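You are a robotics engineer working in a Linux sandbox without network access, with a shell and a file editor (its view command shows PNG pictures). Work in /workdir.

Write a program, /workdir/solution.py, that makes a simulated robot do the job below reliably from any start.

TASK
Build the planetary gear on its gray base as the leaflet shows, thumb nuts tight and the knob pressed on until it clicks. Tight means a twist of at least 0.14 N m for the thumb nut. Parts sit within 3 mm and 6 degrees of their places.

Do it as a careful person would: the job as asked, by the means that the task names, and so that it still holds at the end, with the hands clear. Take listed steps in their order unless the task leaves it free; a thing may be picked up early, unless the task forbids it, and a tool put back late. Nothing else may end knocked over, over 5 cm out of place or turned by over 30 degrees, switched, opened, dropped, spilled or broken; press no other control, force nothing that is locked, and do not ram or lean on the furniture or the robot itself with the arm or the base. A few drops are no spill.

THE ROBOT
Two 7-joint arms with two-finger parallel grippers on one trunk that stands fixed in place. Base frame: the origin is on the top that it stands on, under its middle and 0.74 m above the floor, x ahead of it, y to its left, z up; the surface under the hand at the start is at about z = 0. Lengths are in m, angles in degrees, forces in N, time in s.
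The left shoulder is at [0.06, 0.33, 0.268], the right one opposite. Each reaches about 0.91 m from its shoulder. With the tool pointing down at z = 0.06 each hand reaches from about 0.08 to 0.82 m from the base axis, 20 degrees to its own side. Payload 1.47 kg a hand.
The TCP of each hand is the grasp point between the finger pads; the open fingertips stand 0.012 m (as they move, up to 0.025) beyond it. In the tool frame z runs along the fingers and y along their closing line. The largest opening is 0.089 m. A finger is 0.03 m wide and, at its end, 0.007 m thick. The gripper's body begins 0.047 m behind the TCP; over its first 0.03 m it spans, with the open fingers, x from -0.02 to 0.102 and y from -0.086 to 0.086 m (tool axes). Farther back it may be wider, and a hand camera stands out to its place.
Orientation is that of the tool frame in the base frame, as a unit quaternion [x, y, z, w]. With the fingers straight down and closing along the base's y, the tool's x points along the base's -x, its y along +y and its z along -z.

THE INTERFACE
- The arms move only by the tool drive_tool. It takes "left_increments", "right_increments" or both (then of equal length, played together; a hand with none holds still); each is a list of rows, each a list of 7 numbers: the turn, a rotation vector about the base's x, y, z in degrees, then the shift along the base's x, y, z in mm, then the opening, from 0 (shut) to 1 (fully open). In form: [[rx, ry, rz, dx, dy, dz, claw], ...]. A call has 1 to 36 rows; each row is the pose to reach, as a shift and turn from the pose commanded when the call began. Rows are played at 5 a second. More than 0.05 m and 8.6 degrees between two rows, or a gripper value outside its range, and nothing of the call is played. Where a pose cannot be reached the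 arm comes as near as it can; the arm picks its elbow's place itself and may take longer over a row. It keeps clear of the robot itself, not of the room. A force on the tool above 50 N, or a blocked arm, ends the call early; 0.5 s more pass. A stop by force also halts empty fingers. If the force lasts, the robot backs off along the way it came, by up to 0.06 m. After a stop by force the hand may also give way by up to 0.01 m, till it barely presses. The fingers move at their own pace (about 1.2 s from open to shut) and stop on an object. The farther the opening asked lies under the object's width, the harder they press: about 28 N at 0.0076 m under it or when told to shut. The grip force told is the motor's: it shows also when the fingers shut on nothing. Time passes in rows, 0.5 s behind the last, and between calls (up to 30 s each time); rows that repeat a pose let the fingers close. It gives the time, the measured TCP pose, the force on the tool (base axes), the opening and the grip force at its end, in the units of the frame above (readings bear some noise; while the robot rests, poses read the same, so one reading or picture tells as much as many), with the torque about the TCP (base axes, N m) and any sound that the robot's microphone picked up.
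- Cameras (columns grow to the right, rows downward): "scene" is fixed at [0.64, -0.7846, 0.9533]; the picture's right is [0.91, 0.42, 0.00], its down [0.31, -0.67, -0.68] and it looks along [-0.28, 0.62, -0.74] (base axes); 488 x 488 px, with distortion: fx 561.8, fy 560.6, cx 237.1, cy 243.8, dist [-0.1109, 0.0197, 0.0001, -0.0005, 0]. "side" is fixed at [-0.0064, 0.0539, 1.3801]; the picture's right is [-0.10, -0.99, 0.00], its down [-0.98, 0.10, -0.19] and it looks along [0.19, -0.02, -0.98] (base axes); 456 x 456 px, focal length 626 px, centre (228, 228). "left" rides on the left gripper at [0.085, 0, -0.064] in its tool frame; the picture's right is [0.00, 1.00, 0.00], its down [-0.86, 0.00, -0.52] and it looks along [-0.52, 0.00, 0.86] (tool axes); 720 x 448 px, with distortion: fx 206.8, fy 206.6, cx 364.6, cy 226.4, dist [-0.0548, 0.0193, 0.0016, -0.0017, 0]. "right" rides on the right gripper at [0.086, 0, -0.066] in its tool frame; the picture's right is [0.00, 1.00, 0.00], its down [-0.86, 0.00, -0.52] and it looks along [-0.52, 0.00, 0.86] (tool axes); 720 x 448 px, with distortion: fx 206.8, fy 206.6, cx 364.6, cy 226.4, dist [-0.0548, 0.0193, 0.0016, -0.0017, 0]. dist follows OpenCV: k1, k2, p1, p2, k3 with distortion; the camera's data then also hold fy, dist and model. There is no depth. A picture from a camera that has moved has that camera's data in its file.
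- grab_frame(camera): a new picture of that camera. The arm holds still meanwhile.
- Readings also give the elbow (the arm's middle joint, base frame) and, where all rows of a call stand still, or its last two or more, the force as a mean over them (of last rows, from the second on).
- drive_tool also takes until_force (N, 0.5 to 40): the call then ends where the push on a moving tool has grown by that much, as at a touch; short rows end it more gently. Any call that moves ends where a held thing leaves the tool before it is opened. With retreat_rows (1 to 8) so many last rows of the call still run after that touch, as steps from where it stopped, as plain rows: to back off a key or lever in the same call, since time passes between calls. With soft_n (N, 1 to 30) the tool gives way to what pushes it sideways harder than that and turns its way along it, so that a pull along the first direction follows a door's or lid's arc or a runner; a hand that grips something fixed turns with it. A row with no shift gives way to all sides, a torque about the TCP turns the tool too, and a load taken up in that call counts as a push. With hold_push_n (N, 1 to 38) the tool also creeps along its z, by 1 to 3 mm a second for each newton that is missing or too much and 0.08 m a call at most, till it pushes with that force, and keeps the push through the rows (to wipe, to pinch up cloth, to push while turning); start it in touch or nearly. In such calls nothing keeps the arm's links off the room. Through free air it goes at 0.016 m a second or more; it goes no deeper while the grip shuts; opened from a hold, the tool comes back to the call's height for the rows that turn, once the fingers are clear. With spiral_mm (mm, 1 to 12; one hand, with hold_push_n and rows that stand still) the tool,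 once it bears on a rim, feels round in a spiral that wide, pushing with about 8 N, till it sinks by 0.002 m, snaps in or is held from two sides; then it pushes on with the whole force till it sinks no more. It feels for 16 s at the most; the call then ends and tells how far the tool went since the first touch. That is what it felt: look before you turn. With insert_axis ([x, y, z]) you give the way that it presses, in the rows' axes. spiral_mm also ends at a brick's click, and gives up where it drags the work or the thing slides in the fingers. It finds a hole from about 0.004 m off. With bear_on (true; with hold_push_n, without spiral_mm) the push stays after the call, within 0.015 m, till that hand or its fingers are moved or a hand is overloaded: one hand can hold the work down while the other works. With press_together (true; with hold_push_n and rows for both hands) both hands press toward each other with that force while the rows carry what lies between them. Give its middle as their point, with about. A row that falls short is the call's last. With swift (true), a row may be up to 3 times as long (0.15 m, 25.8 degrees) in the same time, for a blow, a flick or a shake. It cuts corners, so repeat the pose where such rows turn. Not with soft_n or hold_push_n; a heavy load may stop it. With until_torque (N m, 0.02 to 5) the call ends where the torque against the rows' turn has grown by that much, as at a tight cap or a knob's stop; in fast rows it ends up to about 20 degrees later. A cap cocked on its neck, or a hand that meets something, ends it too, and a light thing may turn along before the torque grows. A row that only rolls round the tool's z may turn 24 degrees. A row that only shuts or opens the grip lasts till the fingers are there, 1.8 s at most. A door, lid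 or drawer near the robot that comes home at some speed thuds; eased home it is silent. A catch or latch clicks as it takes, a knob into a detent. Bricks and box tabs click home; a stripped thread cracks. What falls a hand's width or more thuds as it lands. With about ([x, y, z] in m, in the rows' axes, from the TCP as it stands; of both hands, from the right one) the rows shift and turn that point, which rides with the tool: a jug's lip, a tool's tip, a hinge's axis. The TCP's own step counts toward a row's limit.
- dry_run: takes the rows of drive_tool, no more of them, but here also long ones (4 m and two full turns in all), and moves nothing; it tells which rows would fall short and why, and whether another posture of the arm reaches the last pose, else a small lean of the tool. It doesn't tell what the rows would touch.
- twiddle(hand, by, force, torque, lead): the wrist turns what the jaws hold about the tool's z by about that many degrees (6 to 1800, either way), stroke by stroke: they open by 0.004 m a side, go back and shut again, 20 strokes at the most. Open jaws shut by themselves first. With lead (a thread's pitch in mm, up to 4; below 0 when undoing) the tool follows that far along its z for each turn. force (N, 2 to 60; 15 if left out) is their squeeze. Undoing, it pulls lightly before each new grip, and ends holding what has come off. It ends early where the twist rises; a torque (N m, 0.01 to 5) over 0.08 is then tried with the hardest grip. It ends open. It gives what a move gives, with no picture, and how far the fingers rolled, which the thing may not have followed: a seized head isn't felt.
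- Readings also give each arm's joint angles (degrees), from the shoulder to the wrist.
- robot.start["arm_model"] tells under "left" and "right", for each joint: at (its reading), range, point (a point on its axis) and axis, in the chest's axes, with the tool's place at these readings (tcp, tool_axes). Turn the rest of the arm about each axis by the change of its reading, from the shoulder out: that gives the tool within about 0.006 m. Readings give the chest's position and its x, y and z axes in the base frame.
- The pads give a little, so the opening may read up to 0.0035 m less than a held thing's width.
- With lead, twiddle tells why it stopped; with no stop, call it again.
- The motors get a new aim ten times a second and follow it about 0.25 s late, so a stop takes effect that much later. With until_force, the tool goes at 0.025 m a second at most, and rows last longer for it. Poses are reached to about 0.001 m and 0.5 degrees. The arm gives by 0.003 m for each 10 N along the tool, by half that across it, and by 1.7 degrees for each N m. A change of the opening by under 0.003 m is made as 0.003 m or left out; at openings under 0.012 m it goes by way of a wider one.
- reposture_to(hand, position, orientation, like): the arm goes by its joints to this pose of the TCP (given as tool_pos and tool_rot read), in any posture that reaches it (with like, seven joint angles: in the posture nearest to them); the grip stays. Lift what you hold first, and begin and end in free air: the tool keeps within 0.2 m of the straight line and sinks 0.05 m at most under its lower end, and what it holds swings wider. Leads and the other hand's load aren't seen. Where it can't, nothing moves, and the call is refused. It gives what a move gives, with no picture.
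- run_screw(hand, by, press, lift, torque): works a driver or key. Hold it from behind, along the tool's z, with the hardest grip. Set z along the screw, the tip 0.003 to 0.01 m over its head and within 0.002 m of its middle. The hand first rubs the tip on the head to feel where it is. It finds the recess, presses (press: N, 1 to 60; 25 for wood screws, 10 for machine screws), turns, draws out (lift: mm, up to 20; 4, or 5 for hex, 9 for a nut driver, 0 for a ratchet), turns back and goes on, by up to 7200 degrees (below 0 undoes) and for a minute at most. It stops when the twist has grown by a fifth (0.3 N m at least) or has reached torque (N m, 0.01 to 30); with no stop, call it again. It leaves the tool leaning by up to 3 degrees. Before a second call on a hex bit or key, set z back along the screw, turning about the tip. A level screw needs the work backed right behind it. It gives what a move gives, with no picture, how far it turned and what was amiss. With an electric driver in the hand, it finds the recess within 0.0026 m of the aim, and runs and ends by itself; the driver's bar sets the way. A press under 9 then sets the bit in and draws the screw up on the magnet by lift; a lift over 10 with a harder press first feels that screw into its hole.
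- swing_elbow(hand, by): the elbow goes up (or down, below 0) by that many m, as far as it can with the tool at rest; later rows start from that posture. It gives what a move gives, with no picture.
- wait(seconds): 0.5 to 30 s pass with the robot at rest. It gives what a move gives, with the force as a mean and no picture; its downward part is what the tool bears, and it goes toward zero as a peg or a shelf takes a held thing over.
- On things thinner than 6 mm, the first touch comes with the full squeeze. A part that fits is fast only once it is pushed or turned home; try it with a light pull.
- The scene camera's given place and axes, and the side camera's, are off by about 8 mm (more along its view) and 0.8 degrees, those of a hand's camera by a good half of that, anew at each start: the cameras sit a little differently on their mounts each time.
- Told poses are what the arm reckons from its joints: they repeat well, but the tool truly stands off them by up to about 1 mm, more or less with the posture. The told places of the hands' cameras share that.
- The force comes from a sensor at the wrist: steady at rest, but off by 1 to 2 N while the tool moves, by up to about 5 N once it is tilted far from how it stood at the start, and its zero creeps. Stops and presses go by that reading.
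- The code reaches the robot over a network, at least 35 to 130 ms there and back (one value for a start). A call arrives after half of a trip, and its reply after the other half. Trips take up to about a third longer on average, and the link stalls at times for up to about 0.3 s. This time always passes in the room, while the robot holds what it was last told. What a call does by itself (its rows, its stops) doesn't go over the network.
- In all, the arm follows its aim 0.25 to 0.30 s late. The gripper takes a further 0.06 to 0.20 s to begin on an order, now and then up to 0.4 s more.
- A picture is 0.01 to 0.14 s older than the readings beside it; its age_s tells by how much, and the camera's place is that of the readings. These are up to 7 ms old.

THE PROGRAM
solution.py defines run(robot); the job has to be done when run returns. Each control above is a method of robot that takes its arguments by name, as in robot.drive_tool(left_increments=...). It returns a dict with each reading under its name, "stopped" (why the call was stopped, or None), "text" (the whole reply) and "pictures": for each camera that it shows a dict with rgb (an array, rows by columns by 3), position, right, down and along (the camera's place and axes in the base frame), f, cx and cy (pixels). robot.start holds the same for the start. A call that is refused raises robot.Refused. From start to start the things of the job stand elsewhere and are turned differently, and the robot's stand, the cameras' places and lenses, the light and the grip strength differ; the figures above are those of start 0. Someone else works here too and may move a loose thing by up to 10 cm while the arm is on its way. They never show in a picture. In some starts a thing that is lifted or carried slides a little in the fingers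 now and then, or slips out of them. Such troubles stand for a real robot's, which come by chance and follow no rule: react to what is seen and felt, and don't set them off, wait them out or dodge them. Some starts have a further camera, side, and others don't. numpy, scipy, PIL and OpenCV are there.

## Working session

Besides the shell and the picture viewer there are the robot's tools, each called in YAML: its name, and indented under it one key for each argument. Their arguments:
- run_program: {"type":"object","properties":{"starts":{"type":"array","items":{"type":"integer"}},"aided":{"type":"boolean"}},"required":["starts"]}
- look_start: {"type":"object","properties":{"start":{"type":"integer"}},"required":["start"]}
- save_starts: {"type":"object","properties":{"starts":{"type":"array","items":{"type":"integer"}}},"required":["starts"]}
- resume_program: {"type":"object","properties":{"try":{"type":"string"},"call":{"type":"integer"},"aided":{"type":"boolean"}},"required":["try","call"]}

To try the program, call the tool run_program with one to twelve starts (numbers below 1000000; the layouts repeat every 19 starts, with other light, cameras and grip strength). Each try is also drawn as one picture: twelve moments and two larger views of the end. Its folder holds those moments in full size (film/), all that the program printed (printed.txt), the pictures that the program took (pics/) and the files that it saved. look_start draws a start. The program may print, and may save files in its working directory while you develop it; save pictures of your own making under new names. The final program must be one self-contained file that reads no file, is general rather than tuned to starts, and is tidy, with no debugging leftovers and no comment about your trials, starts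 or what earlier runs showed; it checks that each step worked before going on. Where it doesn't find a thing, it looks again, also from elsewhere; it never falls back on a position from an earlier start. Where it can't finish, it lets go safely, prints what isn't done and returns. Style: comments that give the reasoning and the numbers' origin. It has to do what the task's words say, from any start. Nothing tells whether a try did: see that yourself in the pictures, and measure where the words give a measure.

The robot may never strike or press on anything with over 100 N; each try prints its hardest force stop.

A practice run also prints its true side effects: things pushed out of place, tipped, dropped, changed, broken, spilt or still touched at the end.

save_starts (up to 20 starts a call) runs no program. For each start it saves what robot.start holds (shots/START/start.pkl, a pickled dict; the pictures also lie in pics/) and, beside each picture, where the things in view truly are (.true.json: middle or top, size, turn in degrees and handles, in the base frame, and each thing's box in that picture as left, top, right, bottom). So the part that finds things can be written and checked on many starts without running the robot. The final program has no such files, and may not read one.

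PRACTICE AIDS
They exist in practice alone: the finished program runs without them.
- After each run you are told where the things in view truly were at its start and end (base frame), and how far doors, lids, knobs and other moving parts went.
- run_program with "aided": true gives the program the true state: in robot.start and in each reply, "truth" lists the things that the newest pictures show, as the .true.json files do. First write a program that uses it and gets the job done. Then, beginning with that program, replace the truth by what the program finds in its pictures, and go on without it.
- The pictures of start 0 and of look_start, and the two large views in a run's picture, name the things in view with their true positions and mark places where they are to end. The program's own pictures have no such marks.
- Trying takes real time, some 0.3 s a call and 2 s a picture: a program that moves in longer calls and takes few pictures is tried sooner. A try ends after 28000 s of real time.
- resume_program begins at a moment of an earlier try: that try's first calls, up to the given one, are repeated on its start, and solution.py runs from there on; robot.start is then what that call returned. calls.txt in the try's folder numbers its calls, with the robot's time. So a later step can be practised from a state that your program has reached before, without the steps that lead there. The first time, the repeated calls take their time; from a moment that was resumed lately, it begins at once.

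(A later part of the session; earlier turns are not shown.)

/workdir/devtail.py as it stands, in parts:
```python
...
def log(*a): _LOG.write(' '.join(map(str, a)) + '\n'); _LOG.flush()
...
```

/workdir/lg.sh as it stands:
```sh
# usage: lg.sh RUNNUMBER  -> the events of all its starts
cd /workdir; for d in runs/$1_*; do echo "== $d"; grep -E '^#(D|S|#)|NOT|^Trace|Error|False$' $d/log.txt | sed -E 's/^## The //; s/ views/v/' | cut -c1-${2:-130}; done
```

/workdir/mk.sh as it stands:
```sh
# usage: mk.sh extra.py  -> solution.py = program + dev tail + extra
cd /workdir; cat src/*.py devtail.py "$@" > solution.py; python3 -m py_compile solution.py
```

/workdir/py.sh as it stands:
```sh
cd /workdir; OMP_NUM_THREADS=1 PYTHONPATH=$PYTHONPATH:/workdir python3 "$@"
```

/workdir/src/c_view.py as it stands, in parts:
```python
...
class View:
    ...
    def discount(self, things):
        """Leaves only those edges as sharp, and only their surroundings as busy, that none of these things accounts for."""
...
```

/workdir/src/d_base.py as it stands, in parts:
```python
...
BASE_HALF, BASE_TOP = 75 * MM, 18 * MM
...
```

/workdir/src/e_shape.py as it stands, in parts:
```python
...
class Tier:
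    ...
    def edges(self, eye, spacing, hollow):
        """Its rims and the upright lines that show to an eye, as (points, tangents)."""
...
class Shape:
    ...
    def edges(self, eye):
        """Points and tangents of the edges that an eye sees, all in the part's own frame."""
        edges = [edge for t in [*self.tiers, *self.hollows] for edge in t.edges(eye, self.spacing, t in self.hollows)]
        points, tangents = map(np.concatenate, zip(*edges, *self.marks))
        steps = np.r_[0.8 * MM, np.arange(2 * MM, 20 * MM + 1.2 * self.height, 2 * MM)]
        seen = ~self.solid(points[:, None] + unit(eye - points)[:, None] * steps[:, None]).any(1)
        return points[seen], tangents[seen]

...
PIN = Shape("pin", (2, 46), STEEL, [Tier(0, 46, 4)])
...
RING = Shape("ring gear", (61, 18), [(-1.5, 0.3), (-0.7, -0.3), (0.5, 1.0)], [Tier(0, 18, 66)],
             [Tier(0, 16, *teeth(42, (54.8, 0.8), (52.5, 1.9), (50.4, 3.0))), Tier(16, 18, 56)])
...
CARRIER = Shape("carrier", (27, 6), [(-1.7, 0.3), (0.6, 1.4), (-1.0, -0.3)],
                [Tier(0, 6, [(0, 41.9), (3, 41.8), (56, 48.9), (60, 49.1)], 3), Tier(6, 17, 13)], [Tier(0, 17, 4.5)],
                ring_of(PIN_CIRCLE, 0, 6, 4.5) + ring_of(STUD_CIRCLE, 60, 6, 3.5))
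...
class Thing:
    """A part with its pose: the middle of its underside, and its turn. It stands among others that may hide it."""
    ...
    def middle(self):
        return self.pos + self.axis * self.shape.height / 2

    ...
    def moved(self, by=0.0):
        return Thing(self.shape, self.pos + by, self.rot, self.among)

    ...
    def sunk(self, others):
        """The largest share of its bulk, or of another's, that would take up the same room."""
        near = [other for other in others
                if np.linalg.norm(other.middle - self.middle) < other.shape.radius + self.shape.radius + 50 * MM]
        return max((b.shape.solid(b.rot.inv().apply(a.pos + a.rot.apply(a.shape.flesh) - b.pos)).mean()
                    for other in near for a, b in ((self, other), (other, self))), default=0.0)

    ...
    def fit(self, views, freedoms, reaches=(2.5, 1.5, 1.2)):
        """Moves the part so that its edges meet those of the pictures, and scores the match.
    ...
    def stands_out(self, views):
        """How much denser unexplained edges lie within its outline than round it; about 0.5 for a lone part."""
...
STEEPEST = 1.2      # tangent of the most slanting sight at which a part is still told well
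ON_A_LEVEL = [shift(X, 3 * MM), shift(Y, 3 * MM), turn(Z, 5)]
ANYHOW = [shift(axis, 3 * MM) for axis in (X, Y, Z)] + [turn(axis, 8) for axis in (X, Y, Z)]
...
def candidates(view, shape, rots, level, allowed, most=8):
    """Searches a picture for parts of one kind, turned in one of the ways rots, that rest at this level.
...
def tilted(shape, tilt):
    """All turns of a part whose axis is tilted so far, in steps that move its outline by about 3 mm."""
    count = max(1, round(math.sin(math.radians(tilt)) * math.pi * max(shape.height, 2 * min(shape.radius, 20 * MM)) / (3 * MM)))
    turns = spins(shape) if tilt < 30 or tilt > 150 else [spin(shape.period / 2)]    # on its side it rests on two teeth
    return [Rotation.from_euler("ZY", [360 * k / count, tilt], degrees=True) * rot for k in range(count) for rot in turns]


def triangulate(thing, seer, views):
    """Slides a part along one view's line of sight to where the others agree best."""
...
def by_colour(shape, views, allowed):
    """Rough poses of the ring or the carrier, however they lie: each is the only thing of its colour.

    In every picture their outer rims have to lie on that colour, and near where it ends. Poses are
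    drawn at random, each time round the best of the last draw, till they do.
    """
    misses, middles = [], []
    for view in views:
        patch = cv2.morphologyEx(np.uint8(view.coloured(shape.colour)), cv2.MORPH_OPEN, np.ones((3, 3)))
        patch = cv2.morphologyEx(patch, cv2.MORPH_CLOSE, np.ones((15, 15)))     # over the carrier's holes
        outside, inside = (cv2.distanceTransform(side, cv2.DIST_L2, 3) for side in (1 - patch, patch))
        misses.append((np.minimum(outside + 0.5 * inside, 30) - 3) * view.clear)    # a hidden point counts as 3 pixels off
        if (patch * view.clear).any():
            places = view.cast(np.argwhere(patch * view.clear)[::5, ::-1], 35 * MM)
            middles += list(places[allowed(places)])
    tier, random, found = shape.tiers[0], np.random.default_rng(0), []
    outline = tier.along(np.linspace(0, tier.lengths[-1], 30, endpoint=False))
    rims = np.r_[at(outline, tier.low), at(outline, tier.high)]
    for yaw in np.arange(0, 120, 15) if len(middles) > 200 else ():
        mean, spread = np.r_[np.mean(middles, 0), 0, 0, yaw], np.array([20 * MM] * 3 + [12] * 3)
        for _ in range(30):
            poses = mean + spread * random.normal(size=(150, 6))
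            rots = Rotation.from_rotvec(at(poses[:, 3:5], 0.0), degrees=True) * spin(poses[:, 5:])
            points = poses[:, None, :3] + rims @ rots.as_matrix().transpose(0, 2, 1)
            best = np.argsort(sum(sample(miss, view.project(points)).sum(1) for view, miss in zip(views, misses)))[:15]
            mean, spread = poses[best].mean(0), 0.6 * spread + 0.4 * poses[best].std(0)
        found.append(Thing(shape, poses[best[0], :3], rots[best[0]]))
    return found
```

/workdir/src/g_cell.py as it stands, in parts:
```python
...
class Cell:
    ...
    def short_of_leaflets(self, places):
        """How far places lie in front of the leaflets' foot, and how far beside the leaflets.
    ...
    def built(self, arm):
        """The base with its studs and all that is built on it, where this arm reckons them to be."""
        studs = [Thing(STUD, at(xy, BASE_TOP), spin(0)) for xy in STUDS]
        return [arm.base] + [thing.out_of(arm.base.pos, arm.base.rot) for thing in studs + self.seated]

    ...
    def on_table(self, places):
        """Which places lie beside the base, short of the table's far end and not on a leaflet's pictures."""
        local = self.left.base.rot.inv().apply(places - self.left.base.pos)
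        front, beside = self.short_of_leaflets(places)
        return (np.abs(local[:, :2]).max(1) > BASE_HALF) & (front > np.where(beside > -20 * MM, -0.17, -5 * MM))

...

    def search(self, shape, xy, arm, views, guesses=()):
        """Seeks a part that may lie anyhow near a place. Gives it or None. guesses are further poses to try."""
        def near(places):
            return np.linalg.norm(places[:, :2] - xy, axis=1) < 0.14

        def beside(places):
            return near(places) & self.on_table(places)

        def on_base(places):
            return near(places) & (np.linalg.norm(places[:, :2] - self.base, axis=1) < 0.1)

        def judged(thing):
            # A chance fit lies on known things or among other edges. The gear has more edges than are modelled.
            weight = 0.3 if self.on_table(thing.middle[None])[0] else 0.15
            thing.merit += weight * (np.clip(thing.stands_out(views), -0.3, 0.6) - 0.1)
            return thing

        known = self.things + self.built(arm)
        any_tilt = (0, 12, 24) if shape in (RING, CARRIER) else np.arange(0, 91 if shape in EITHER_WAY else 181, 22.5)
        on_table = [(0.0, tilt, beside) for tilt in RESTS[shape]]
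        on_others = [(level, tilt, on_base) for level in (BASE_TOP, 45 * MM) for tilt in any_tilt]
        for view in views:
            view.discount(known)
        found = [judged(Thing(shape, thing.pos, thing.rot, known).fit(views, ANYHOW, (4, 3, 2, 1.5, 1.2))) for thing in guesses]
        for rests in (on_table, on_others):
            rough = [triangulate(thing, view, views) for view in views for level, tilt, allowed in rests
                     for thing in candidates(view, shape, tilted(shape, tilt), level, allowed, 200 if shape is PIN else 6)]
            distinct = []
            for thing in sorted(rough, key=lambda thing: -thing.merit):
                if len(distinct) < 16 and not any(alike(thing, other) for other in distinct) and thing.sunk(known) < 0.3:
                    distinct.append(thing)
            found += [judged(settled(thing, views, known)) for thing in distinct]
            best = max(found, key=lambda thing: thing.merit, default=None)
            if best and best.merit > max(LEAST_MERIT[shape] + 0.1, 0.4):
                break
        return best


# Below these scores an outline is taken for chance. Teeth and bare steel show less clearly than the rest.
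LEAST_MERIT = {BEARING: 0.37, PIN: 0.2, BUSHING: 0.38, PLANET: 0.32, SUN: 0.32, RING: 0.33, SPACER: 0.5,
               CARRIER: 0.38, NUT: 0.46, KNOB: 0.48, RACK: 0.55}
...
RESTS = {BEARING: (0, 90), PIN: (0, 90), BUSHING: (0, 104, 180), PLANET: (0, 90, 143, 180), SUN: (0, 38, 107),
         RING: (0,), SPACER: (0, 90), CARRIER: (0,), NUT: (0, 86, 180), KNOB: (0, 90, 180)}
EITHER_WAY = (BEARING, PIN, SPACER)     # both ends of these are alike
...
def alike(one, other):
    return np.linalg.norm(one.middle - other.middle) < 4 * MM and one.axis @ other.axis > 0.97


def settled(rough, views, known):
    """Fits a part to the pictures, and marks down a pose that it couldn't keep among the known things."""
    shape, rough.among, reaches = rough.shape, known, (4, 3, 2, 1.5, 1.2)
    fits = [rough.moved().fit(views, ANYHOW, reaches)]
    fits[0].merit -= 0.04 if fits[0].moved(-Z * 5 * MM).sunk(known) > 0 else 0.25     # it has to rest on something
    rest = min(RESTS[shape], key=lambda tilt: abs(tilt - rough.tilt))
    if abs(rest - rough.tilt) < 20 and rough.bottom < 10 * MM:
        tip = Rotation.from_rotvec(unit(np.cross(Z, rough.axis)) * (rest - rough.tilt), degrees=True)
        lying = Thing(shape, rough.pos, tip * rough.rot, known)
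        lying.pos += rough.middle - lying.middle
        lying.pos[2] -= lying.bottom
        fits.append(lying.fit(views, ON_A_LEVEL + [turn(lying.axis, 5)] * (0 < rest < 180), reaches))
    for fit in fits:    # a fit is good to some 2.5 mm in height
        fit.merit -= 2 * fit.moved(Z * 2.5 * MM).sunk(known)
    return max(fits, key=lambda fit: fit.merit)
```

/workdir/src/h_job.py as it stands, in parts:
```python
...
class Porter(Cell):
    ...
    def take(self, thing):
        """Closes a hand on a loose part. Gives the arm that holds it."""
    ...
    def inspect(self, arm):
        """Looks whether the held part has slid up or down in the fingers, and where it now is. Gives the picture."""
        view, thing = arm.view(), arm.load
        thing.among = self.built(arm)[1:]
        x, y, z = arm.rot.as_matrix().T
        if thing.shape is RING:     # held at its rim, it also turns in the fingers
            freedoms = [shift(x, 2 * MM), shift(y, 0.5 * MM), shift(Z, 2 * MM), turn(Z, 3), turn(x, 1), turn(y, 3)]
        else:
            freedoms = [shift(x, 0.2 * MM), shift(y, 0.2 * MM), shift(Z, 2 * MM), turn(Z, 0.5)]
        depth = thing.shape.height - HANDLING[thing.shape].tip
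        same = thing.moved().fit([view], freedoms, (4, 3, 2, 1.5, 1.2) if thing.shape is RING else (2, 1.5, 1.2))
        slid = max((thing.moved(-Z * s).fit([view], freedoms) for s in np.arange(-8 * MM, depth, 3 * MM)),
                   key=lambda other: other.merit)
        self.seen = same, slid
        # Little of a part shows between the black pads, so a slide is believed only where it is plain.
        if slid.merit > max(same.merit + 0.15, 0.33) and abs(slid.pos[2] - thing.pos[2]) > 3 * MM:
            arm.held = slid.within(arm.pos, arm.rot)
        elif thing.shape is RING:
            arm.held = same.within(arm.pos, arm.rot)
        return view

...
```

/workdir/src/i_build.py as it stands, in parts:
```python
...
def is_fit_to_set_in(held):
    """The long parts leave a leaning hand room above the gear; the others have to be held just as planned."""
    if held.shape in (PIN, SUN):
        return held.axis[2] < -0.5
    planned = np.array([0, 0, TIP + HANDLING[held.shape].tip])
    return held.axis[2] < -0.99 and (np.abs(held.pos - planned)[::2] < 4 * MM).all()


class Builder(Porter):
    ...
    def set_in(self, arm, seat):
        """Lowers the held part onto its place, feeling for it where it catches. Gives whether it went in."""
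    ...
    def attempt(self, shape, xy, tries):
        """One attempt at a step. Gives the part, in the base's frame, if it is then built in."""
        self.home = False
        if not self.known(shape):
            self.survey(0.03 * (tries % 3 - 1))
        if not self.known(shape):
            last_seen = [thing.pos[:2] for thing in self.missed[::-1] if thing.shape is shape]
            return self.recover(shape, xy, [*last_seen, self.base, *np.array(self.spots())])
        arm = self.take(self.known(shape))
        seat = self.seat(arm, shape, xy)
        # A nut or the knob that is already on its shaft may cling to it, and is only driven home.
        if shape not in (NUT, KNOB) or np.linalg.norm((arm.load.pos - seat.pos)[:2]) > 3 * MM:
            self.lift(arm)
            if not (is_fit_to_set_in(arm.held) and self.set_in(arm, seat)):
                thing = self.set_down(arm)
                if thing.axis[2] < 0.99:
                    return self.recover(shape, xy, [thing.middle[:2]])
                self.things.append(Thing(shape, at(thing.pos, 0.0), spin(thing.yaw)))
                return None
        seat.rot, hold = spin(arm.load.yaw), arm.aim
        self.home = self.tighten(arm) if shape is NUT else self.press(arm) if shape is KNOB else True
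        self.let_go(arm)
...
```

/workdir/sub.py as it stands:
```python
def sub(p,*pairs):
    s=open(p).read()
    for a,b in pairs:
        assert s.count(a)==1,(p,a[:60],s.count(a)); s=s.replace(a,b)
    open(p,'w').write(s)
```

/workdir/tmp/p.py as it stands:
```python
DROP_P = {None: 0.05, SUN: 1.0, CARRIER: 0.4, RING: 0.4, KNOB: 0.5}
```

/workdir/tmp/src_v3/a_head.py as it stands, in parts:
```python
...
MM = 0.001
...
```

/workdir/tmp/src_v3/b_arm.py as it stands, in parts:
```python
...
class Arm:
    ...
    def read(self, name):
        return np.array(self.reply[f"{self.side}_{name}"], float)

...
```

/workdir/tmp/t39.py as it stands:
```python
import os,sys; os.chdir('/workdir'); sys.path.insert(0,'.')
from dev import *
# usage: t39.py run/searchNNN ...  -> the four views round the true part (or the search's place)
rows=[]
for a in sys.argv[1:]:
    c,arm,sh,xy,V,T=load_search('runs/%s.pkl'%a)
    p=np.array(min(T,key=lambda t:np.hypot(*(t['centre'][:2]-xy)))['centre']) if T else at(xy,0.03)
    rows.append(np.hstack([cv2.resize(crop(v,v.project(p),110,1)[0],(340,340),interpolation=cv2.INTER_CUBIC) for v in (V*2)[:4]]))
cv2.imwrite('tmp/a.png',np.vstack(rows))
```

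```bash
cd /workdir && python3 - <<'EOF'
from sub import sub
sub('src/e_shape.py',("for yaw in np.arange(0, 120, 15) if","for yaw in (0, 30, 60, 90) if"))
s=open('src/g_cell.py').read()
a=s.index("    def search(self"); b=s.index("# Below these scores")
s=s[:a]+'''    def search(self, shape, xy, arm, views, guesses=()):
        """Seeks a part that may lie anyhow near a place. Gives it or None. guesses are further poses to try."""
        def near(places, radius=0.14):
            return np.linalg.norm(places[:, :2] - xy, axis=1) < radius

        def resting(levels, tilts, allowed):
            most = 200 if shape is PIN else 6
            return [triangulate(thing, view, views) for view in views for level in levels for tilt in tilts
                    for thing in candidates(view, shape, tilted(shape, tilt), level, allowed, most)]

        def on_the_table():
            return resting([0.0], RESTS[shape], lambda places: near(places) & self.on_table(places))

        def on_other_things():
            if shape in (RING, CARRIER):
                rough = by_colour(shape, views, lambda places: near(places, 0.2) & (self.short_of_leaflets(places)[0] > 0))
                return [thing.fit(views, ANYHOW, (6, 4)) for thing in rough]
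            return resting([BASE_TOP, 45 * MM], np.arange(0, 91 if shape in EITHER_WAY else 181, 22.5),
                           lambda places: near(places) & (np.linalg.norm(places[:, :2] - self.base, axis=1) < 0.1))

        def judged(thing):
            # A chance fit lies on known things or among other edges. The gear has more edges than are modelled.
            weight = 0.3 if self.on_table(thing.middle[None])[0] else 0.15
            thing.merit += weight * (np.clip(thing.stands_out(views), -0.3, 0.6) - 0.1)
            return thing

        known = self.things + self.built(arm)
        for view in views:
            view.discount(known)
        found = [judged(Thing(shape, thing.pos, thing.rot, known).fit(views, ANYHOW, WIDE)) for thing in guesses]
        for rough in (on_the_table, on_other_things):
            distinct = []
            for thing in sorted(rough(), key=lambda thing: -thing.merit):
                if len(distinct) < 16 and not any(alike(thing, other) for other in distinct) and thing.sunk(known) < 0.3:
                    distinct.append(thing)
            found += [judged(settled(thing, views, known)) for thing in distinct]
            best = max(found, key=lambda thing: thing.merit, default=None)
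            if best and best.merit > max(LEAST_MERIT[shape] + 0.1, 0.4):
                break
        return best


'''+s[b:]
s=s.replace("""    shape, rough.among, reaches = rough.shape, known, (4, 3, 2, 1.5, 1.2)
    fits = [rough.moved().fit(views, ANYHOW, reaches)]""","""    shape, rough.among = rough.shape, known
    fits = [rough.moved().fit(views, ANYHOW, WIDE)]""").replace("* (0 < rest < 180), reaches))","* (0 < rest < 180), WIDE))")
open('src/g_cell.py','w').write(s)
sub('src/e_shape.py',("ON_A_LEVEL = [","WIDE = (4, 3, 2, 1.5, 1.2)      # reaches for the fit of a pose that is only roughly known\nON_A_LEVEL = ["))
sub('src/h_job.py',("(4, 3, 2, 1.5, 1.2) if thing.shape is RING","WIDE if thing.shape is RING"))
sub('src/i_build.py',("""        arm = self.take(self.known(shape))
        seat""","""        # The ring and the carrier need all the accuracy that a hold taken from the bare table has.
        exact = self.known(shape).stands or shape not in (RING, CARRIER)
        arm = self.take(self.known(shape))
        seat"""),("if not (is_fit_to_set_in(arm.held) and self.set_in(arm, seat)):","if not (exact and is_fit_to_set_in(arm.held) and self.set_in(arm, seat)):"))
EOF
time sh py.sh tmp/t23.py '037_start(82/search(080|086|125)|97/search(092|138|154|185)|85/search(097|209)|8[367])|036_start66'
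```

```text
03666 076 bush  1s m0.77 z10 t0 e2 |z10 t0                03666 115 spac  2s m0.87 z13 t0 e2 |z13 t0
03666 135 carr  7s m0.62 z21 t17 e4 |z21 t18              03666 153 carr  7s m0.60 z21 t17 e4 |z21 t18
03782 080 sun   6s m0.52 z43 t0 e2 |z44 t0                03782 086 ring  1s m0.63 z9 t0 e2 |z9 t0
03782 125 carr  5s m0.55 z81 t34 e4 |z82 t35              03783 035 bear  1s m0.76 z6 t0 e1 |z6 t0
03783 053 pin   5s m0.33 z42 t2 e13 |z29 t0               03783 082 plan  4s m0.68 z10 t0 e1 |z10 t0
03783 106 sun  41s m0.44 z52 t0 e2 |z53 t1                03783 139 spac 11s m0.55 z32 t1 e2 |z31 t0
03785 097 ring  6s m0.59 z30 t19 e2 |z30 t19              03785 209 ring  6s m0.55 z31 t20 e2 |z30 t19
03786 102 sun   5s m0.47 z28 t38 e2 |z27 t38              03786 132 carr  4s m0.51 z54 t0 e3 |z53 t0
03787 136 sun   4s m0.46 z43 t1 e2 |z44 t0                03787 146 spac  2s m0.77 z13 t0 e1 |z13 t0
03787 167 carr  2s m0.68 z9 t0 e3 |z9 t0                  03797 092 sun  41s m0.22 z42 t1 e216 |
03797 138 sun   6s m0.45 z13 t107 e2 |z12 t106            03797 154 ring  5s m0.61 z34 t6 e1 |z34 t6
03797 185 carr  5s m0.52 z69 t6 e3 |z68 t6                
real	1m42.481s
user	2m58.351s
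sys	0m0.293s
```

```bash
cd /workdir; for s in 83 86 87; do echo == $s; grep -E '^#(D|S|#)|NOT|^Trace|Error|False$' runs/037_start$s/log.txt | sed -E 's/^## The //; s/ views/v/; s/ yaw [-0-9]+ tilt/ t/' | cut -c1-110 ; done; echo 'DROP_P = {None: 0.08, SUN: 0.5, CARRIER: 0.8, RING: 0.8, KNOB: 0.6, NUT: 0.25, SPACER: 0.15}' > tmp/p.py && sh mk.sh tmp/devrun.py tmp/drops.py tmp/p.py
```

```text
== 83
bearing: it slipped out of the fingers.
#S bear pic 35 at [580 -167] 4v 1s [579.5 -167.0 5.5] tilt 0 m0.76 TRUE [0.5 0.0 0.5] t 0
pin: it slipped out of the fingers.
#S pin pic 53 at [436 -5] 4v 3s [436.4 -5.1 28.4] tilt 3 m0.58 TRUE [1.6 1.1 0.6] t 0
planet gear: it is no longer where it was seen.
#S plan pic 82 at [245 38] 4v 4s [175.7 -18.5 10.0] tilt 0 m0.68 TRUE [1.3 -0.5 -0.0] t 0
#D sun gear over [313.4 180.7 159.8]
sun gear: it slipped out of the fingers.
#S sun  pic 106 at [314 180] 4v 52s [313.5 179.8 51.9] tilt 0 m0.44 TRUE [1.5 0.2 1.1] t 1
#B 2.6 m0.34 False
spacer: the base seems to have moved.
#D spacer over [333.0 148.0 159.8]
spacer: it slipped out of the fingers.
#S spac pic 139 at [333 148] 4v 13s [332.4 147.1 31.8] tilt 1 m0.55 TRUE [1.6 -0.1 -0.8] t 0
planetary gear is built.
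== 86
#D sun gear table [440.8 -248.8 159.9]
sun gear: it slipped out of the fingers.
#S sun  pic 102 at [406 -133] 4v 7s [420.5 -190.6 27.7] tilt 38 m0.46 TRUE [-1.5 1.6 -0.7] t 38
#D carrier low [316.2 178.5 129.0]
carrier: it slipped out of the fingers.
#S carr pic 132 at [316 178] 4v 5s [315.6 179.4 54.5] tilt 0 m0.51 TRUE [1.4 -2.4 -1.5] t 0
planetary gear is built.
== 87
#D sun gear over [314.0 183.0 160.1]
sun gear: it slipped out of the fingers.
#S sun  pic 136 at [314 182] 4v 6s [314.5 181.5 42.7] tilt 1 m0.46 TRUE [0.5 -1.5 1.3] t 0
spacer: it is no longer where it was seen.
#S spac pic 146 at [305 -166] 4v 2s [319.1 -229.2 13.0] tilt 0 m0.77 TRUE [0.9 0.2 -0.0] t 0
#D carrier table [381.8 466.5 160.2]
carrier: it slipped out of the fingers.
#S carr pic 167 at [355 350] 4v 2s [379.1 446.4 8.5] tilt 0 m0.68 TRUE [-3.1 -0.4 0.5] t 0
planetary gear is built.
```

run_program:
  starts: [82,85,88,89,90,91]
  aided: true

```text
start 82: the program ran to its end; ended at 1916 s after 790 calls; force stops 0; side effects: none; picture: runs/038_start82/film.png
truly, at the start (base frame, m): ball bearing middle [0.166, -0.012, 0.006], turned -12.0 degrees; planet pin middle [0.388, -0.101, 0.029], turned -89.0 degrees; flanged bushing middle [0.184, -0.194, 0.01], turned -141.0 degrees; planet gear middle [0.354, -0.367, 0.01], turned -10.0 degrees; tall spacer middle [0.459, -0.06, 0.013], turned 114.0 degrees; planet pin middle [0.389, -0.14, 0.029], turned -89.0 degrees; flanged bushing middle [0.516, -0.099, 0.01], turned -174.0 degrees; planet gear middle [0.163, -0.084, 0.01], turned -8.0 degrees; tall spacer middle [0.325, -0.116, 0.013], turned 112.0 degrees; planet pin middle [0.39, -0.18, 0.029], turned -89.0 degrees; flanged bushing middle [0.211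, 0.119, 0.01], turned -154.0 degrees; planet gear middle [0.417, -0.368, 0.01], turned 6.0 degrees; tall spacer middle [0.473, -0.162, 0.013], turned -134.0 degrees; sun gear middle [0.161, -0.285, 0.032], turned -23.0 degrees; ring gear middle [0.236, 0.268, 0.009], turned 102.0 degrees; carrier plate middle [0.408, 0.311, 0.009], turned -141.0 degrees
truly, at the end (base frame, m): ball bearing middle [0.314, 0.03, 0.017], turned 2.0 degrees; planet pin middle [0.298, 0.0, 0.029], turned -56.0 degrees; flanged bushing middle [0.298, 0.059, 0.028], turned -76.0 degrees; planet gear middle [0.299, 0.0, 0.032], turned 83.0 degrees; tall spacer middle [0.334, -0.003, 0.031], turned 127.0 degrees; planet pin middle [0.298, 0.059, 0.029], turned 22.0 degrees; flanged bushing middle [0.298, 0.0, 0.028], turned -169.0 degrees; planet gear middle [0.348, 0.029, 0.032], turned -1.0 degrees; tall spacer middle [0.277, 0.03, 0.031], turned 114.0 degrees; planet pin middle [0.348, 0.03, 0.029], turned -124.0 degrees; flanged bushing middle [0.348, 0.029, 0.028], turned -172.0 degrees; planet gear middle [0.298, 0.059, 0.032], turned 73.0 degrees; tall spacer middle [0.334, 0.063, 0.031], turned -168.0 degrees; sun gear middle [0.314, 0.03, 0.044], turned -65.0 degrees; ring gear middle [0.314, 0.031, 0.027], turned 101.0 degrees; carrier plate middle [0.311, 0.03, 0.052], turned -90.0 degrees
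The ring gear: the fingers didn't get down beside it.
The ring gear: the fingers didn't get down beside it.
The carrier: it slipped out of the fingers.
The thumb nut: it slipped out of the fingers.
The knob: it slipped out of the fingers.
The planetary gear is built.

start 85: the program ran to its end; ended at 963 s after 601 calls; force stops 0; side effects: none; picture: runs/038_start85/film.png
truly, at the start (base frame, m): ball bearing middle [0.3, 0.102, 0.006], turned -54.0 degrees; planet pin middle [0.432, 0.245, 0.029], turned -90.0 degrees; flanged bushing middle [0.499, 0.439, 0.01], turned -105.0 degrees; planet gear middle [0.179, 0.376, 0.01], turned 38.0 degrees; tall spacer middle [0.461, 0.362, 0.013], turned 92.0 degrees; planet pin middle [0.432, 0.205, 0.029], turned -90.0 degrees; flanged bushing middle [0.212, 0.066, 0.01], turned -104.0 degrees; planet gear middle [0.192, 0.227, 0.01], turned -92.0 degrees; tall spacer middle [0.495, 0.476, 0.013], turned -13.0 degrees; planet pin middle [0.433, 0.165, 0.029], turned -90.0 degrees; flanged bushing middle [0.516, 0.11, 0.01], turned -77.0 degrees; planet gear middle [0.209, 0.008, 0.01], turned -18.0 degrees; tall spacer middle [0.364, 0.182, 0.013], turned -90.0 degrees; sun gear middle [0.325, 0.049, 0.032], turned -13.0 degrees; ring gear middle [0.111, 0.53, 0.009], turned -52.0 degrees; carrier plate middle [0.489, 0.628, 0.009], turned -130.0 degrees
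truly, at the end (base frame, m): ball bearing middle [0.315, 0.38, 0.017], turned -45.0 degrees; planet pin middle [0.298, 0.35, 0.029], turned -100.0 degrees; flanged bushing middle [0.298, 0.35, 0.029], turned -167.0 degrees; planet gear middle [0.298, 0.409, 0.032], turned 0.0 degrees; tall spacer middle [0.461, 0.362, 0.013], turned 92.0 degrees; planet pin middle [0.298, 0.409, 0.029], turned -1.0 degrees; planet gear middle [0.297, 0.349, 0.033], turned -27.0 degrees; tall spacer middle [0.495, 0.476, 0.013], turned -13.0 degrees; planet pin middle [0.349, 0.38, 0.029], turned 33.0 degrees; flanged bushing middle [0.349, 0.38, 0.028], turned 25.0 degrees; planet gear middle [0.348, 0.381, 0.032], turned 124.0 degrees; tall spacer middle [0.364, 0.182, 0.013], turned -90.0 degrees; sun gear middle [0.316, 0.38, 0.044], turned 28.0 degrees; ring gear middle [0.315, 0.381, 0.034], turned -111.0 degrees; carrier plate middle [0.489, 0.628, 0.009], turned -130.0 degrees; thumb nut middle [0.245, 0.234, 0.011], turned -158.0 degrees
The ring gear: it doesn't seem to sit in its place.
The ring gear: the fingers didn't get down beside it.
The ring gear: the fingers didn't get down beside it.
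The ring gear: the fingers didn't get down beside it.
The ring gear: the fingers didn't get down beside it.
Stopped: the ring gear could not be built in. Not done: ring gear, spacer, spacer, spacer,

start 88: the program ran to its end; ended at 1628 s after 682 calls; force stops 0; side effects: none; picture: runs/038_start88/film.png
truly, at the start (base frame, m): ball bearing middle [0.216, -0.044, 0.006], turned -77.0 degrees; planet pin middle [0.379, 0.032, 0.029], turned -94.0 degrees; flanged bushing middle [0.46, 0.208, 0.01], turned 2.0 degrees; planet gear middle [0.475, -0.082, 0.01], turned 57.0 degrees; tall spacer middle [0.244, -0.218, 0.013], turned -75.0 degrees; planet pin middle [0.376, -0.008, 0.029], turned -94.0 degrees; flanged bushing middle [0.443, 0.078, 0.01], turned 26.0 degrees; planet gear middle [0.155, 0.188, 0.01], turned -137.0 degrees; tall spacer middle [0.443, 0.25, 0.013], turned -165.0 degrees; planet pin middle [0.373, -0.048, 0.029], turned -94.0 degrees; flanged bushing middle [0.201, 0.033, 0.01], turned 56.0 degrees; planet gear middle [0.41, -0.225, 0.01], turned 129.0 degrees; tall spacer middle [0.268, 0.051, 0.013], turned -17.0 degrees; sun gear middle [0.3, -0.123, 0.032], turned 111.0 degrees; ring gear middle [0.305, 0.447, 0.009], turned 178.0 degrees; carrier plate middle [0.469, 0.427, 0.009], turned 84.0 degrees
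truly, at the end (base frame, m): ball bearing middle [0.314, 0.18, 0.017], turned -76.0 degrees; planet pin middle [0.298, 0.151, 0.029], turned -73.0 degrees; flanged bushing middle [0.348, 0.18, 0.028], turned -53.0 degrees; planet gear middle [0.298, 0.151, 0.032], turned 81.0 degrees; tall spacer middle [0.334, 0.213, 0.031], turned 2.0 degrees; flanged bushing middle [0.298, 0.209, 0.028], turned 64.0 degrees; planet gear middle [0.298, 0.209, 0.032], turned -91.0 degrees; tall spacer middle [0.277, 0.18, 0.031], turned 149.0 degrees; planet pin middle [0.348, 0.18, 0.029], turned -140.0 degrees; flanged bushing middle [0.298, 0.151, 0.028], turned 83.0 degrees; planet gear middle [0.348, 0.18, 0.032], turned 127.0 degrees; tall spacer middle [0.334, 0.147, 0.031], turned 29.0 degrees; sun gear middle [0.314, 0.18, 0.044], turned -7.0 degrees; ring gear middle [0.316, 0.18, 0.027], turned 88.0 degrees; carrier plate middle [0.316, 0.183, 0.052], turned 150.0 degrees; thumb nut middle [0.334, 0.147, 0.061], turned 52.0 degrees
The sun gear: things no longer stand where they were seen.
The sun gear: things no longer stand where they were seen.
The sun gear: it slipped out of the fingers.
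The ring gear: it slipped out of the fingers.
The carrier: it slipped out of the fingers.
The planetary gear is built.

start 89: the program ran to its end; ended at 1959 s after 892 calls; force stops 0; side effects: none; picture: runs/038_start89/film.png
truly, at the start (base frame, m): ball bearing middle [0.482, -0.214, 0.006], turned -72.0 degrees; planet pin middle [0.363, -0.017, 0.029], turned -90.0 degrees; flanged bushing middle [0.556, -0.147, 0.01], turned -138.0 degrees; planet gear middle [0.221, -0.197, 0.01], turned 145.0 degrees; tall spacer middle [0.208, -0.02, 0.013], turned -112.0 degrees; planet pin middle [0.363, -0.057, 0.029], turned -90.0 degrees; flanged bushing middle [0.126, 0.047, 0.01], turned 74.0 degrees; planet gear middle [0.417, -0.214, 0.01], turned -96.0 degrees; tall spacer middle [0.441, 0.139, 0.013], turned -162.0 degrees; planet pin middle [0.363, -0.097, 0.029], turned -90.0 degrees; flanged bushing middle [0.214, -0.066, 0.01], turned -134.0 degrees; planet gear middle [0.147, 0.22, 0.01], turned -145.0 degrees; tall spacer middle [0.316, -0.106, 0.013], turned 106.0 degrees; sun gear middle [0.471, 0.197, 0.032], turned 71.0 degrees; ring gear middle [0.271, 0.38, 0.009], turned 40.0 degrees; carrier plate middle [0.475, 0.373, 0.009], turned 86.0 degrees
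truly, at the end (base frame, m): ball bearing middle [0.315, 0.131, 0.017], turned -119.0 degrees; planet pin middle [0.298, 0.101, 0.029], turned -72.0 degrees; flanged bushing middle [0.298, 0.102, 0.028], turned -85.0 degrees; planet gear middle [0.348, 0.131, 0.032], turned 168.0 degrees; tall spacer middle [0.334, 0.164, 0.031], turned -140.0 degrees; planet pin middle [0.298, 0.16, 0.029], turned -16.0 degrees; flanged bushing middle [0.349, 0.131, 0.028], turned 14.0 degrees; planet gear middle [0.298, 0.102, 0.032], turned -77.0 degrees; tall spacer middle [0.334, 0.097, 0.031], turned -159.0 degrees; planet pin middle [0.349, 0.131, 0.029], turned -123.0 degrees; flanged bushing middle [0.298, 0.16, 0.028], turned -61.0 degrees; planet gear middle [0.298, 0.159, 0.032], turned -76.0 degrees; tall spacer middle [0.277, 0.131, 0.031], turned 73.0 degrees; sun gear middle [0.315, 0.13, 0.044], turned 64.0 degrees; ring gear middle [0.314, 0.132, 0.027], turned -35.0 degrees; carrier plate middle [0.317, 0.128, 0.052], turned 30.0 degrees
The bearing: the base seems to have moved.
The ring gear: it slipped out of the fingers.
The carrier: it slipped out of the fingers.
The thumb nut: it slipped out of the fingers.
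The knob: it slipped out of the fingers.
The planetary gear is built.

start 90: the program ran to its end; ended at 2064 s after 987 calls; force stops 0; side effects: none; picture: runs/038_start90/film.png
truly, at the start (base frame, m): ball bearing middle [0.397, -0.173, 0.006], turned -159.0 degrees; planet pin middle [0.398, 0.012, 0.029], turned -73.0 degrees; flanged bushing middle [0.3, -0.103, 0.01], turned -180.0 degrees; planet gear middle [0.137, 0.191, 0.01], turned -114.0 degrees; tall spacer middle [0.313, 0.016, 0.013], turned 130.0 degrees; planet pin middle [0.41, -0.026, 0.029], turned -73.0 degrees; flanged bushing middle [0.235, -0.206, 0.01], turned 81.0 degrees; planet gear middle [0.315, -0.161, 0.01], turned 109.0 degrees; tall spacer middle [0.199, 0.122, 0.013], turned 59.0 degrees; planet pin middle [0.421, -0.064, 0.029], turned -73.0 degrees; flanged bushing middle [0.49, -0.023, 0.01], turned 91.0 degrees; planet gear middle [0.12, -0.093, 0.01], turned 141.0 degrees; tall spacer middle [0.259, 0.006, 0.013], turned 149.0 degrees; sun gear middle [0.245, -0.139, 0.032], turned 85.0 degrees; ring gear middle [0.287, 0.457, 0.009], turned 151.0 degrees; carrier plate middle [0.454, 0.367, 0.009], turned 174.0 degrees
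truly, at the end (base frame, m): ball bearing middle [0.315, 0.18, 0.017], turned 2.0 degrees; planet pin middle [0.298, 0.151, 0.029], turned -59.0 degrees; flanged bushing middle [0.298, 0.209, 0.028], turned -63.0 degrees; planet gear middle [0.348, 0.18, 0.032], turned -96.0 degrees; tall spacer middle [0.334, 0.147, 0.031], turned 119.0 degrees; planet pin middle [0.298, 0.209, 0.029], turned 3.0 degrees; flanged bushing middle [0.298, 0.151, 0.028], turned -51.0 degrees; planet gear middle [0.298, 0.151, 0.032], turned 143.0 degrees; tall spacer middle [0.334, 0.213, 0.031], turned 125.0 degrees; planet pin middle [0.349, 0.18, 0.029], turned -106.0 degrees; flanged bushing middle [0.348, 0.18, 0.028], turned 77.0 degrees; planet gear middle [0.298, 0.209, 0.032], turned -145.0 degrees; tall spacer middle [0.277, 0.18, 0.031], turned -136.0 degrees; sun gear middle [0.315, 0.18, 0.044], turned 119.0 degrees; ring gear middle [0.315, 0.18, 0.027], turned 8.0 degrees; carrier plate middle [0.317, 0.183, 0.052], turned 150.0 degrees
The ring gear: it slipped out of the fingers.
The carrier: it slipped out of the fingers.
The thumb nut: it slipped out of the fingers.
The thumb nut: it slipped out of the fingers.
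The knob: it slipped out of the fingers.
The planetary gear is built.

start 91: the program ran to its end; ended at 2252 s after 933 calls; force stops 0; side effects: none; picture: runs/038_start91/film.png
truly, at the start (base frame, m): ball bearing middle [0.591, -0.08, 0.006], turned 93.0 degrees; planet pin middle [0.382, 0.043, 0.029], turned -87.0 degrees; flanged bushing middle [0.452, -0.117, 0.01], turned 81.0 degrees; planet gear middle [0.203, -0.23, 0.01], turned -122.0 degrees; tall spacer middle [0.49, -0.164, 0.013], turned 109.0 degrees; planet pin middle [0.384, 0.003, 0.029], turned -87.0 degrees; flanged bushing middle [0.256, -0.02, 0.01], turned 36.0 degrees; planet gear middle [0.305, 0.045, 0.01], turned -74.0 degrees; tall spacer middle [0.496, 0.27, 0.013], turned 56.0 degrees; planet pin middle [0.386, -0.037, 0.029], turned -87.0 degrees; flanged bushing middle [0.338, -0.167, 0.01], turned -56.0 degrees; planet gear middle [0.165, 0.208, 0.01], turned 107.0 degrees; tall spacer middle [0.45, 0.092, 0.013], turned -160.0 degrees; sun gear middle [0.281, -0.126, 0.032], turned -15.0 degrees; ring gear middle [0.268, 0.454, 0.009], turned 76.0 degrees; carrier plate middle [0.444, 0.38, 0.009], turned -118.0 degrees
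truly, at the end (base frame, m): planet pin middle [0.299, 0.152, 0.029], turned -75.0 degrees; flanged bushing middle [0.298, 0.21, 0.028], turned 125.0 degrees; planet gear middle [0.299, 0.21, 0.032], turned -95.0 degrees; planet pin middle [0.299, 0.21, 0.029], turned -20.0 degrees; flanged bushing middle [0.349, 0.181, 0.028], turned 40.0 degrees; planet gear middle [0.299, 0.152, 0.032], turned -48.0 degrees; tall spacer middle [0.334, 0.148, 0.031], turned 52.0 degrees; planet pin middle [0.349, 0.181, 0.029], turned -125.0 degrees; flanged bushing middle [0.299, 0.152, 0.028], turned -24.0 degrees; planet gear middle [0.349, 0.181, 0.032], turned 74.0 degrees; tall spacer middle [0.277, 0.181, 0.031], turned -135.0 degrees; sun gear middle [0.315, 0.181, 0.044], turned -32.0 degrees; ring gear middle [0.316, 0.182, 0.027], turned 35.0 degrees; carrier plate middle [0.317, 0.184, 0.052], turned 150.0 degrees; thumb nut middle [0.277, 0.181, 0.061], turned 53.0 degrees; thumb nut middle [0.334, 0.148, 0.061], turned 18.0 degrees
The sun gear: it slipped out of the fingers.
The ring gear: it slipped out of the fingers.
The carrier: it slipped out of the fingers.
The thumb nut: it slipped out of the fingers.
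The knob: it slipped out of the fingers.
The planetary gear is built.
```

```bash
cd /workdir; cat > ev.sh <<'EOF'
# usage: ev.sh RUNDIR -> events, runs of searches cut short
grep -E '^#(D|S|#)|NOT|^Trace|Error|False$' /workdir/runs/$1/log.txt | sed -E 's/^## The //; s/ views/v/; s/ yaw [-0-9]+ tilt/ t/; s/ pic [0-9]+ at \[[^]]*\]//' | cut -c1-100 | awk '/^#S/{n++; if(n>2) next} !/^#S/{n=0} {print}' | head -${2:-30}
EOF
cat > sg.sh <<'EOF'
# usage: sg.sh RUNDIR PATTERN NTH N -> compact lines from the NTH match on
awk -v p="$2" -v k="$3" '$0~p{n++} n>=k{print}' /workdir/runs/$1/log.txt | grep -v 'pic#' | grep -vE 'repo .* 1(39|40|49|50)\.[0-9]\]|dry every' | sed -E "s/ T\[[^]]*\]//; s/STOP the force.*as was as/STOP/; s/.until_force.: /uf/; s/\[\('head.*//; s/hold_push_n.*spiral_mm/spiral/; s/, .insert_axis.*-1\]\}//" | cut -c1-125 | head -$4
EOF
sh ev.sh 038_start85 14; sh sg.sh 038_start85 '^#F ring' 1 60 | tail -45
```

```text
bushing: it is no longer where it was seen.
#S bush 4v 2s [119.4 78.3 10.0] tilt 0 m0.68 TRUE [-0.4 -0.3 -0.0] t 0
#D sun gear low [315.7 380.3 100.6]
sun gear: it slipped out of the fingers.
#S sun  4v 5s [315.6 380.7 42.8] tilt 0 m0.48 TRUE [-0.6 -0.7 1.2] t 0
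#D ring gear near [263.5 379.1 160.3]
ring gear: it slipped out of the fingers.
#S ring 4v 6s [264.9 424.7 31.3] tilt 20 m0.56 TRUE [-0.9 -1.7 -0.3] t 20
#C ring pic 135 [0.1 0.1 0.2] m0.18 [-0.1 0.1 10.0] m0.29 NOT yaw 0 TRUE [-0.8 -0.0 7.0] t 6
ring gear: it doesn't seem to sit in its place.
#S ring 4v 5s [316.4 382.8 33.8] tilt 6 m0.61 TRUE [-1.4 -1.8 0.2] t 6
ring gear: the fingers didn't get down beside it.
#S ring 4v 5s [316.5 382.6 34.0] tilt 6 m0.59 TRUE [-1.5 -1.6 0.0] t 6
ring gear: the fingers didn't get down beside it.
 483 driv l 790 [291.5 477.1 45.0] y145.7 F[-1.8 -2.8 0.3] g15.9   
 484 driv l 792 [292.8 478.2 65.6] y145.9 F[-0.3 -0.7 -2.0] g16.5 {uf9}  
 485 driv l 794 [292.3 478.3 160.2] y145.9 F[0.1 -0.7 -2.0] g16.5   
 486 repo l 797 [249.5 69.9 160.3] y119.7 F[0.2 -0.1 -2.0] g16.5   
 487 driv l 798 [249.9 70.9 62.4] y120.3 F[0.3 -0.4 -2.1] g16.5   
 488 driv l 801 [249.8 70.7 43.5] y120.3 F[-0.3 -0.4 -1.0] g15.9 {uf2} STOP 
 489 driv l 802 [250.6 70.2 43.7] y120.3 F[0.2 -0.5 0.2] g22.7   
 490 driv l 804 [250.0 70.7 89.0] y120.3 F[0.5 -0.1 0.5] g22.7   
#F ring gear rin[200 41]0
 491 driv l 805 [249.9 70.7 140.1] y120.3 F[0.3 -0.4 0.3] g22.7   
 494 driv l 812 [241.0 85.1 58.3] y137.7 F[0.1 -0.5 0.3] g30.8 {uf5}  
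 496 driv l 814 [240.0 85.6 31.9] y137.2 F[0.4 -0.4 0.1] g30.8 {uf4}  
 497 driv l 815 [239.9 85.7 31.9] y137.2 F[0.1 -0.6 0.6] g15.9   
 498 driv l 817 [240.1 86.1 52.1] y137.2 F[0.3 -0.5 -2.3] g15.9 {uf9}  
 499 driv l 819 [240.1 86.2 160.4] y137.2 F[0.3 -0.3 -2.1] g15.9   
 500 repo l 821 [318.9 439.1 160.4] y176.0 F[0.5 -0.1 -2.1] g16.5   
 501 driv l 823 [318.3 437.7 95.5] y175.9 F[0.2 -0.4 -2.2] g16.5   
#H ring pic 134 [0.2 0.4 -1.7] m0.16 [0.5 0.6 -7.8] m0.48 took [0.5 0.6 -7.8] TRUE [-0.2 0.7 -6.5] yaw 0 tilt 4
#B 0.4 m0.48 True
 503 driv l 826 [318.7 440.3 74.1] y176.8 F[0.0 -0.5 -2.2] g16.5 {uf4}  
 504 driv l 827 [317.5 440.1 64.4] y176.4 F[0.6 -0.5 -0.5] g16.5 {uf8}  
 505 driv l 829 [317.5 439.9 64.4] y176.4 F[0.1 -0.4 0.3] g24.0   
 506 driv l 830 [317.4 440.0 108.9] y176.4 F[0.1 -0.3 0.2] g24.0   
#C ring pic 135 [0.1 0.1 0.2] m0.18 [-0.1 0.1 10.0] m0.29 NOT yaw 0 TRUE [-0.8 -0.0 7.0] yaw -0 tilt 6
## The ring gear: it doesn't seem to sit in its place.
 508 driv l 833 [317.5 439.9 108.6] y176.4 F[0.2 -0.3 0.2] g30.8   
 509 driv l 834 [317.6 440.0 154.4] y176.4 F[0.2 -0.3 0.1] g30.8   
#S ring pic 139 at [316 381] 4 views 5s [316.4 382.8 33.8] tilt 6 m0.61 TRUE [-1.4 -1.8 0.2] yaw -0 tilt 6
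#F ring gear rin[316 382]61
 519 driv l 859 [266.6 359.2 90.0] y116.7 F[-0.1 -0.1 0.3] g22.7 {uf5}  
 521 driv l 863 [265.3 357.9 66.0] y116.7 F[-1.9 -1.9 -0.2] g22.4 {uf4} STOP 
## The ring gear: the fingers didn't get down beside it.
 522 driv l 864 [264.5 358.6 65.5] y116.7 F[-3.1 -4.0 -0.5] g28.9   
 523 driv l 866 [266.7 359.3 111.4] y116.7 F[0.0 -0.5 0.2] g29.2   
 524 driv l 866 [266.8 359.3 140.4] y116.7 F[0.1 -0.3 0.0] g29.2   
#S ring pic 144 at [316 383] 4 views 5s [316.5 382.6 34.0] tilt 6 m0.59 TRUE [-1.5 -1.6 0.0] yaw 1 tilt 6
#F ring gear rin[316 382]59
 534 driv l 887 [266.8 358.6 90.1] y-63.3 F[0.0 -0.1 0.4] g22.4 {uf5}  
 536 driv l 889 [267.2 358.6 81.9] y-63.3 F[-0.9 -1.0 0.5] g21.9 {uf4} STOP 
## The ring gear: the fingers didn't get down beside it.
 537 driv l 890 [266.8 358.8 83.0] y-63.3 F[-0.9 -1.4 0.8] g28.9   
 538 driv l 892 [266.7 359.4 127.6] y-63.3 F[0.0 0.0 0.0] g29.2   
 539 driv l 893 [266.9 358.5 140.3] y-63.3 F[0.3 -0.2 0.5] g29.2   
#S ring pic 149 at [316 383] 4 views 5s [316.5 382.7 33.8] tilt 6 m0.61 TRUE [-1.5 -1.7 0.2] yaw 0 tilt 6
#F ring gear rin[316 382]61
```

```bash
cd /workdir && sh py.sh tmp/t39.py 038_start85/search139; sh sg.sh 038_start85 '^#F ring' 6 200 | grep -E 'driv.*uf[45]|^##' | head -24; sh ev.sh 038_start82 | grep -i ring;  grep -h '^#H ring' runs/03[678]_*/log.txt | awk '{print $4,$8,$9,$10,$11,$12,$14,$15,$16,"T",$18,$19,$20,$22,$24}' | cut -c1-100 | head -40
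```

```text
 549 driv l 919 [264.6 407.8 90.6] y-123.2 F[0.1 -0.4 0.5] g29.2 {uf5}  
 551 driv l 923 [265.4 408.4 67.9] y-123.2 F[-0.7 0.8 1.8] g32.1 {uf4} STOP 
## The ring gear: the fingers didn't get down beside it.
 564 driv l 952 [265.8 410.4 91.1] y-106.2 F[0.1 -0.2 0.6] g30.8 {uf5}  
 566 driv l 955 [266.9 410.6 67.4] y-106.2 F[-0.5 -0.5 1.7] g30.8 {uf4} STOP 
## The ring gear: the fingers didn't get down beside it.
## Stopped: the ring gear could not be built in. Not done: ring gear, spacer, spacer, spacer, carrier, thumb nut, thumb nut, 
#D ring gear low [362.9 61.1 86.7]
ring gear: it slipped out of the fingers.
#S ring 4v 5s [314.8 30.0 32.4] tilt 4 m0.62 TRUE [0.2 2.0 -0.4] t 4
ring gear: the fingers didn't get down beside it.
#S ring 4v 6s [314.7 30.2 32.5] tilt 4 m0.62 TRUE [0.3 1.8 -0.5] t 4
ring gear: the fingers didn't get down beside it.
#S ring 4v 5s [313.1 30.4 30.8] tilt 3 m0.62 TRUE [0.9 1.6 0.2] t 3
ring gear: the fingers didn't get down beside it.
#S ring 4v 6s [313.3 30.4 31.0] tilt 3 m0.62 TRUE [0.7 1.6 0.0] t 3
ring gear: the fingers didn't get down beside it.
#S ring 4v 5s [313.2 30.4 30.9] tilt 3 m0.62 TRUE [0.8 1.6 0.1] t 3
ring gear: the fingers didn't get down beside it.
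#S ring 4v 5s [313.4 29.5 27.6] tilt 0 m0.62 TRUE [0.6 1.5 -0.6] t 0
126 m0.65 [-1.3 -0.0 0.1] m0.62 [-1.4 -0.1 0.3] T [0.9 0.4 -0.3] -1 0
91 m0.68 [-1.1 -0.9 -0.1] m0.68 [-1.1 -0.9 -0.1] T [-0.4 0.2 -0.7] -1 0
94 m0.67 [-0.5 -1.3 -0.5] m0.56 [-0.1 -1.5 -0.2] T [0.1 0.2 -0.5] 0 0
108 m0.66 [-0.3 -1.3 -0.1] m0.66 [-0.3 -1.3 -0.1] T [1.0 -0.2 -0.8] -0 0
97 m0.62 [-0.6 -1.6 -0.3] m0.62 [-0.6 -1.7 -0.3] T [0.9 -1.0 -0.6] 0 0
149 m0.62 [0.6 -0.1 0.0] m0.62 [0.6 -0.1 0.0] T [-0.0 0.5 0.1] -0 0
104 m0.66 [0.1 -0.6 0.4] m0.66 [0.1 -0.6 0.4] T [0.2 -0.5 -0.0] -0 0
95 m0.69 [-1.2 -0.9 0.5] m0.70 [-1.3 -0.9 0.4] T [-0.9 0.9 0.1] 0 0
112 m0.65 [-1.0 -1.2 -0.8] m0.51 [-0.7 -1.7 -0.4] T [0.9 -1.7 -0.7] 0 0
108 m0.63 [0.0 -0.6 0.1] m0.63 [-0.0 -0.6 0.1] T [-0.6 -0.6 -0.3] -0 0
139 m0.37 [-0.3 0.7 1.6] m0.26 [-0.8 1.8 0.1] T [-1.3 1.5 0.0] 0 0
134 m0.16 [0.5 0.6 -7.8] m0.48 [0.5 0.6 -7.8] T [-0.2 0.7 -6.5] 0 4
122 m0.64 [0.6 -0.4 0.3] m0.64 [0.6 -0.4 0.3] T [1.4 -1.6 0.1] -1 0
190 m0.64 [-0.2 -0.1 0.9] m0.63 [-0.3 -0.1 0.9] T [-0.2 0.3 0.7] 0 0
169 m0.67 [0.5 0.2 0.3] m0.67 [0.5 0.2 0.3] T [-0.8 0.7 -0.2] 0 0
```

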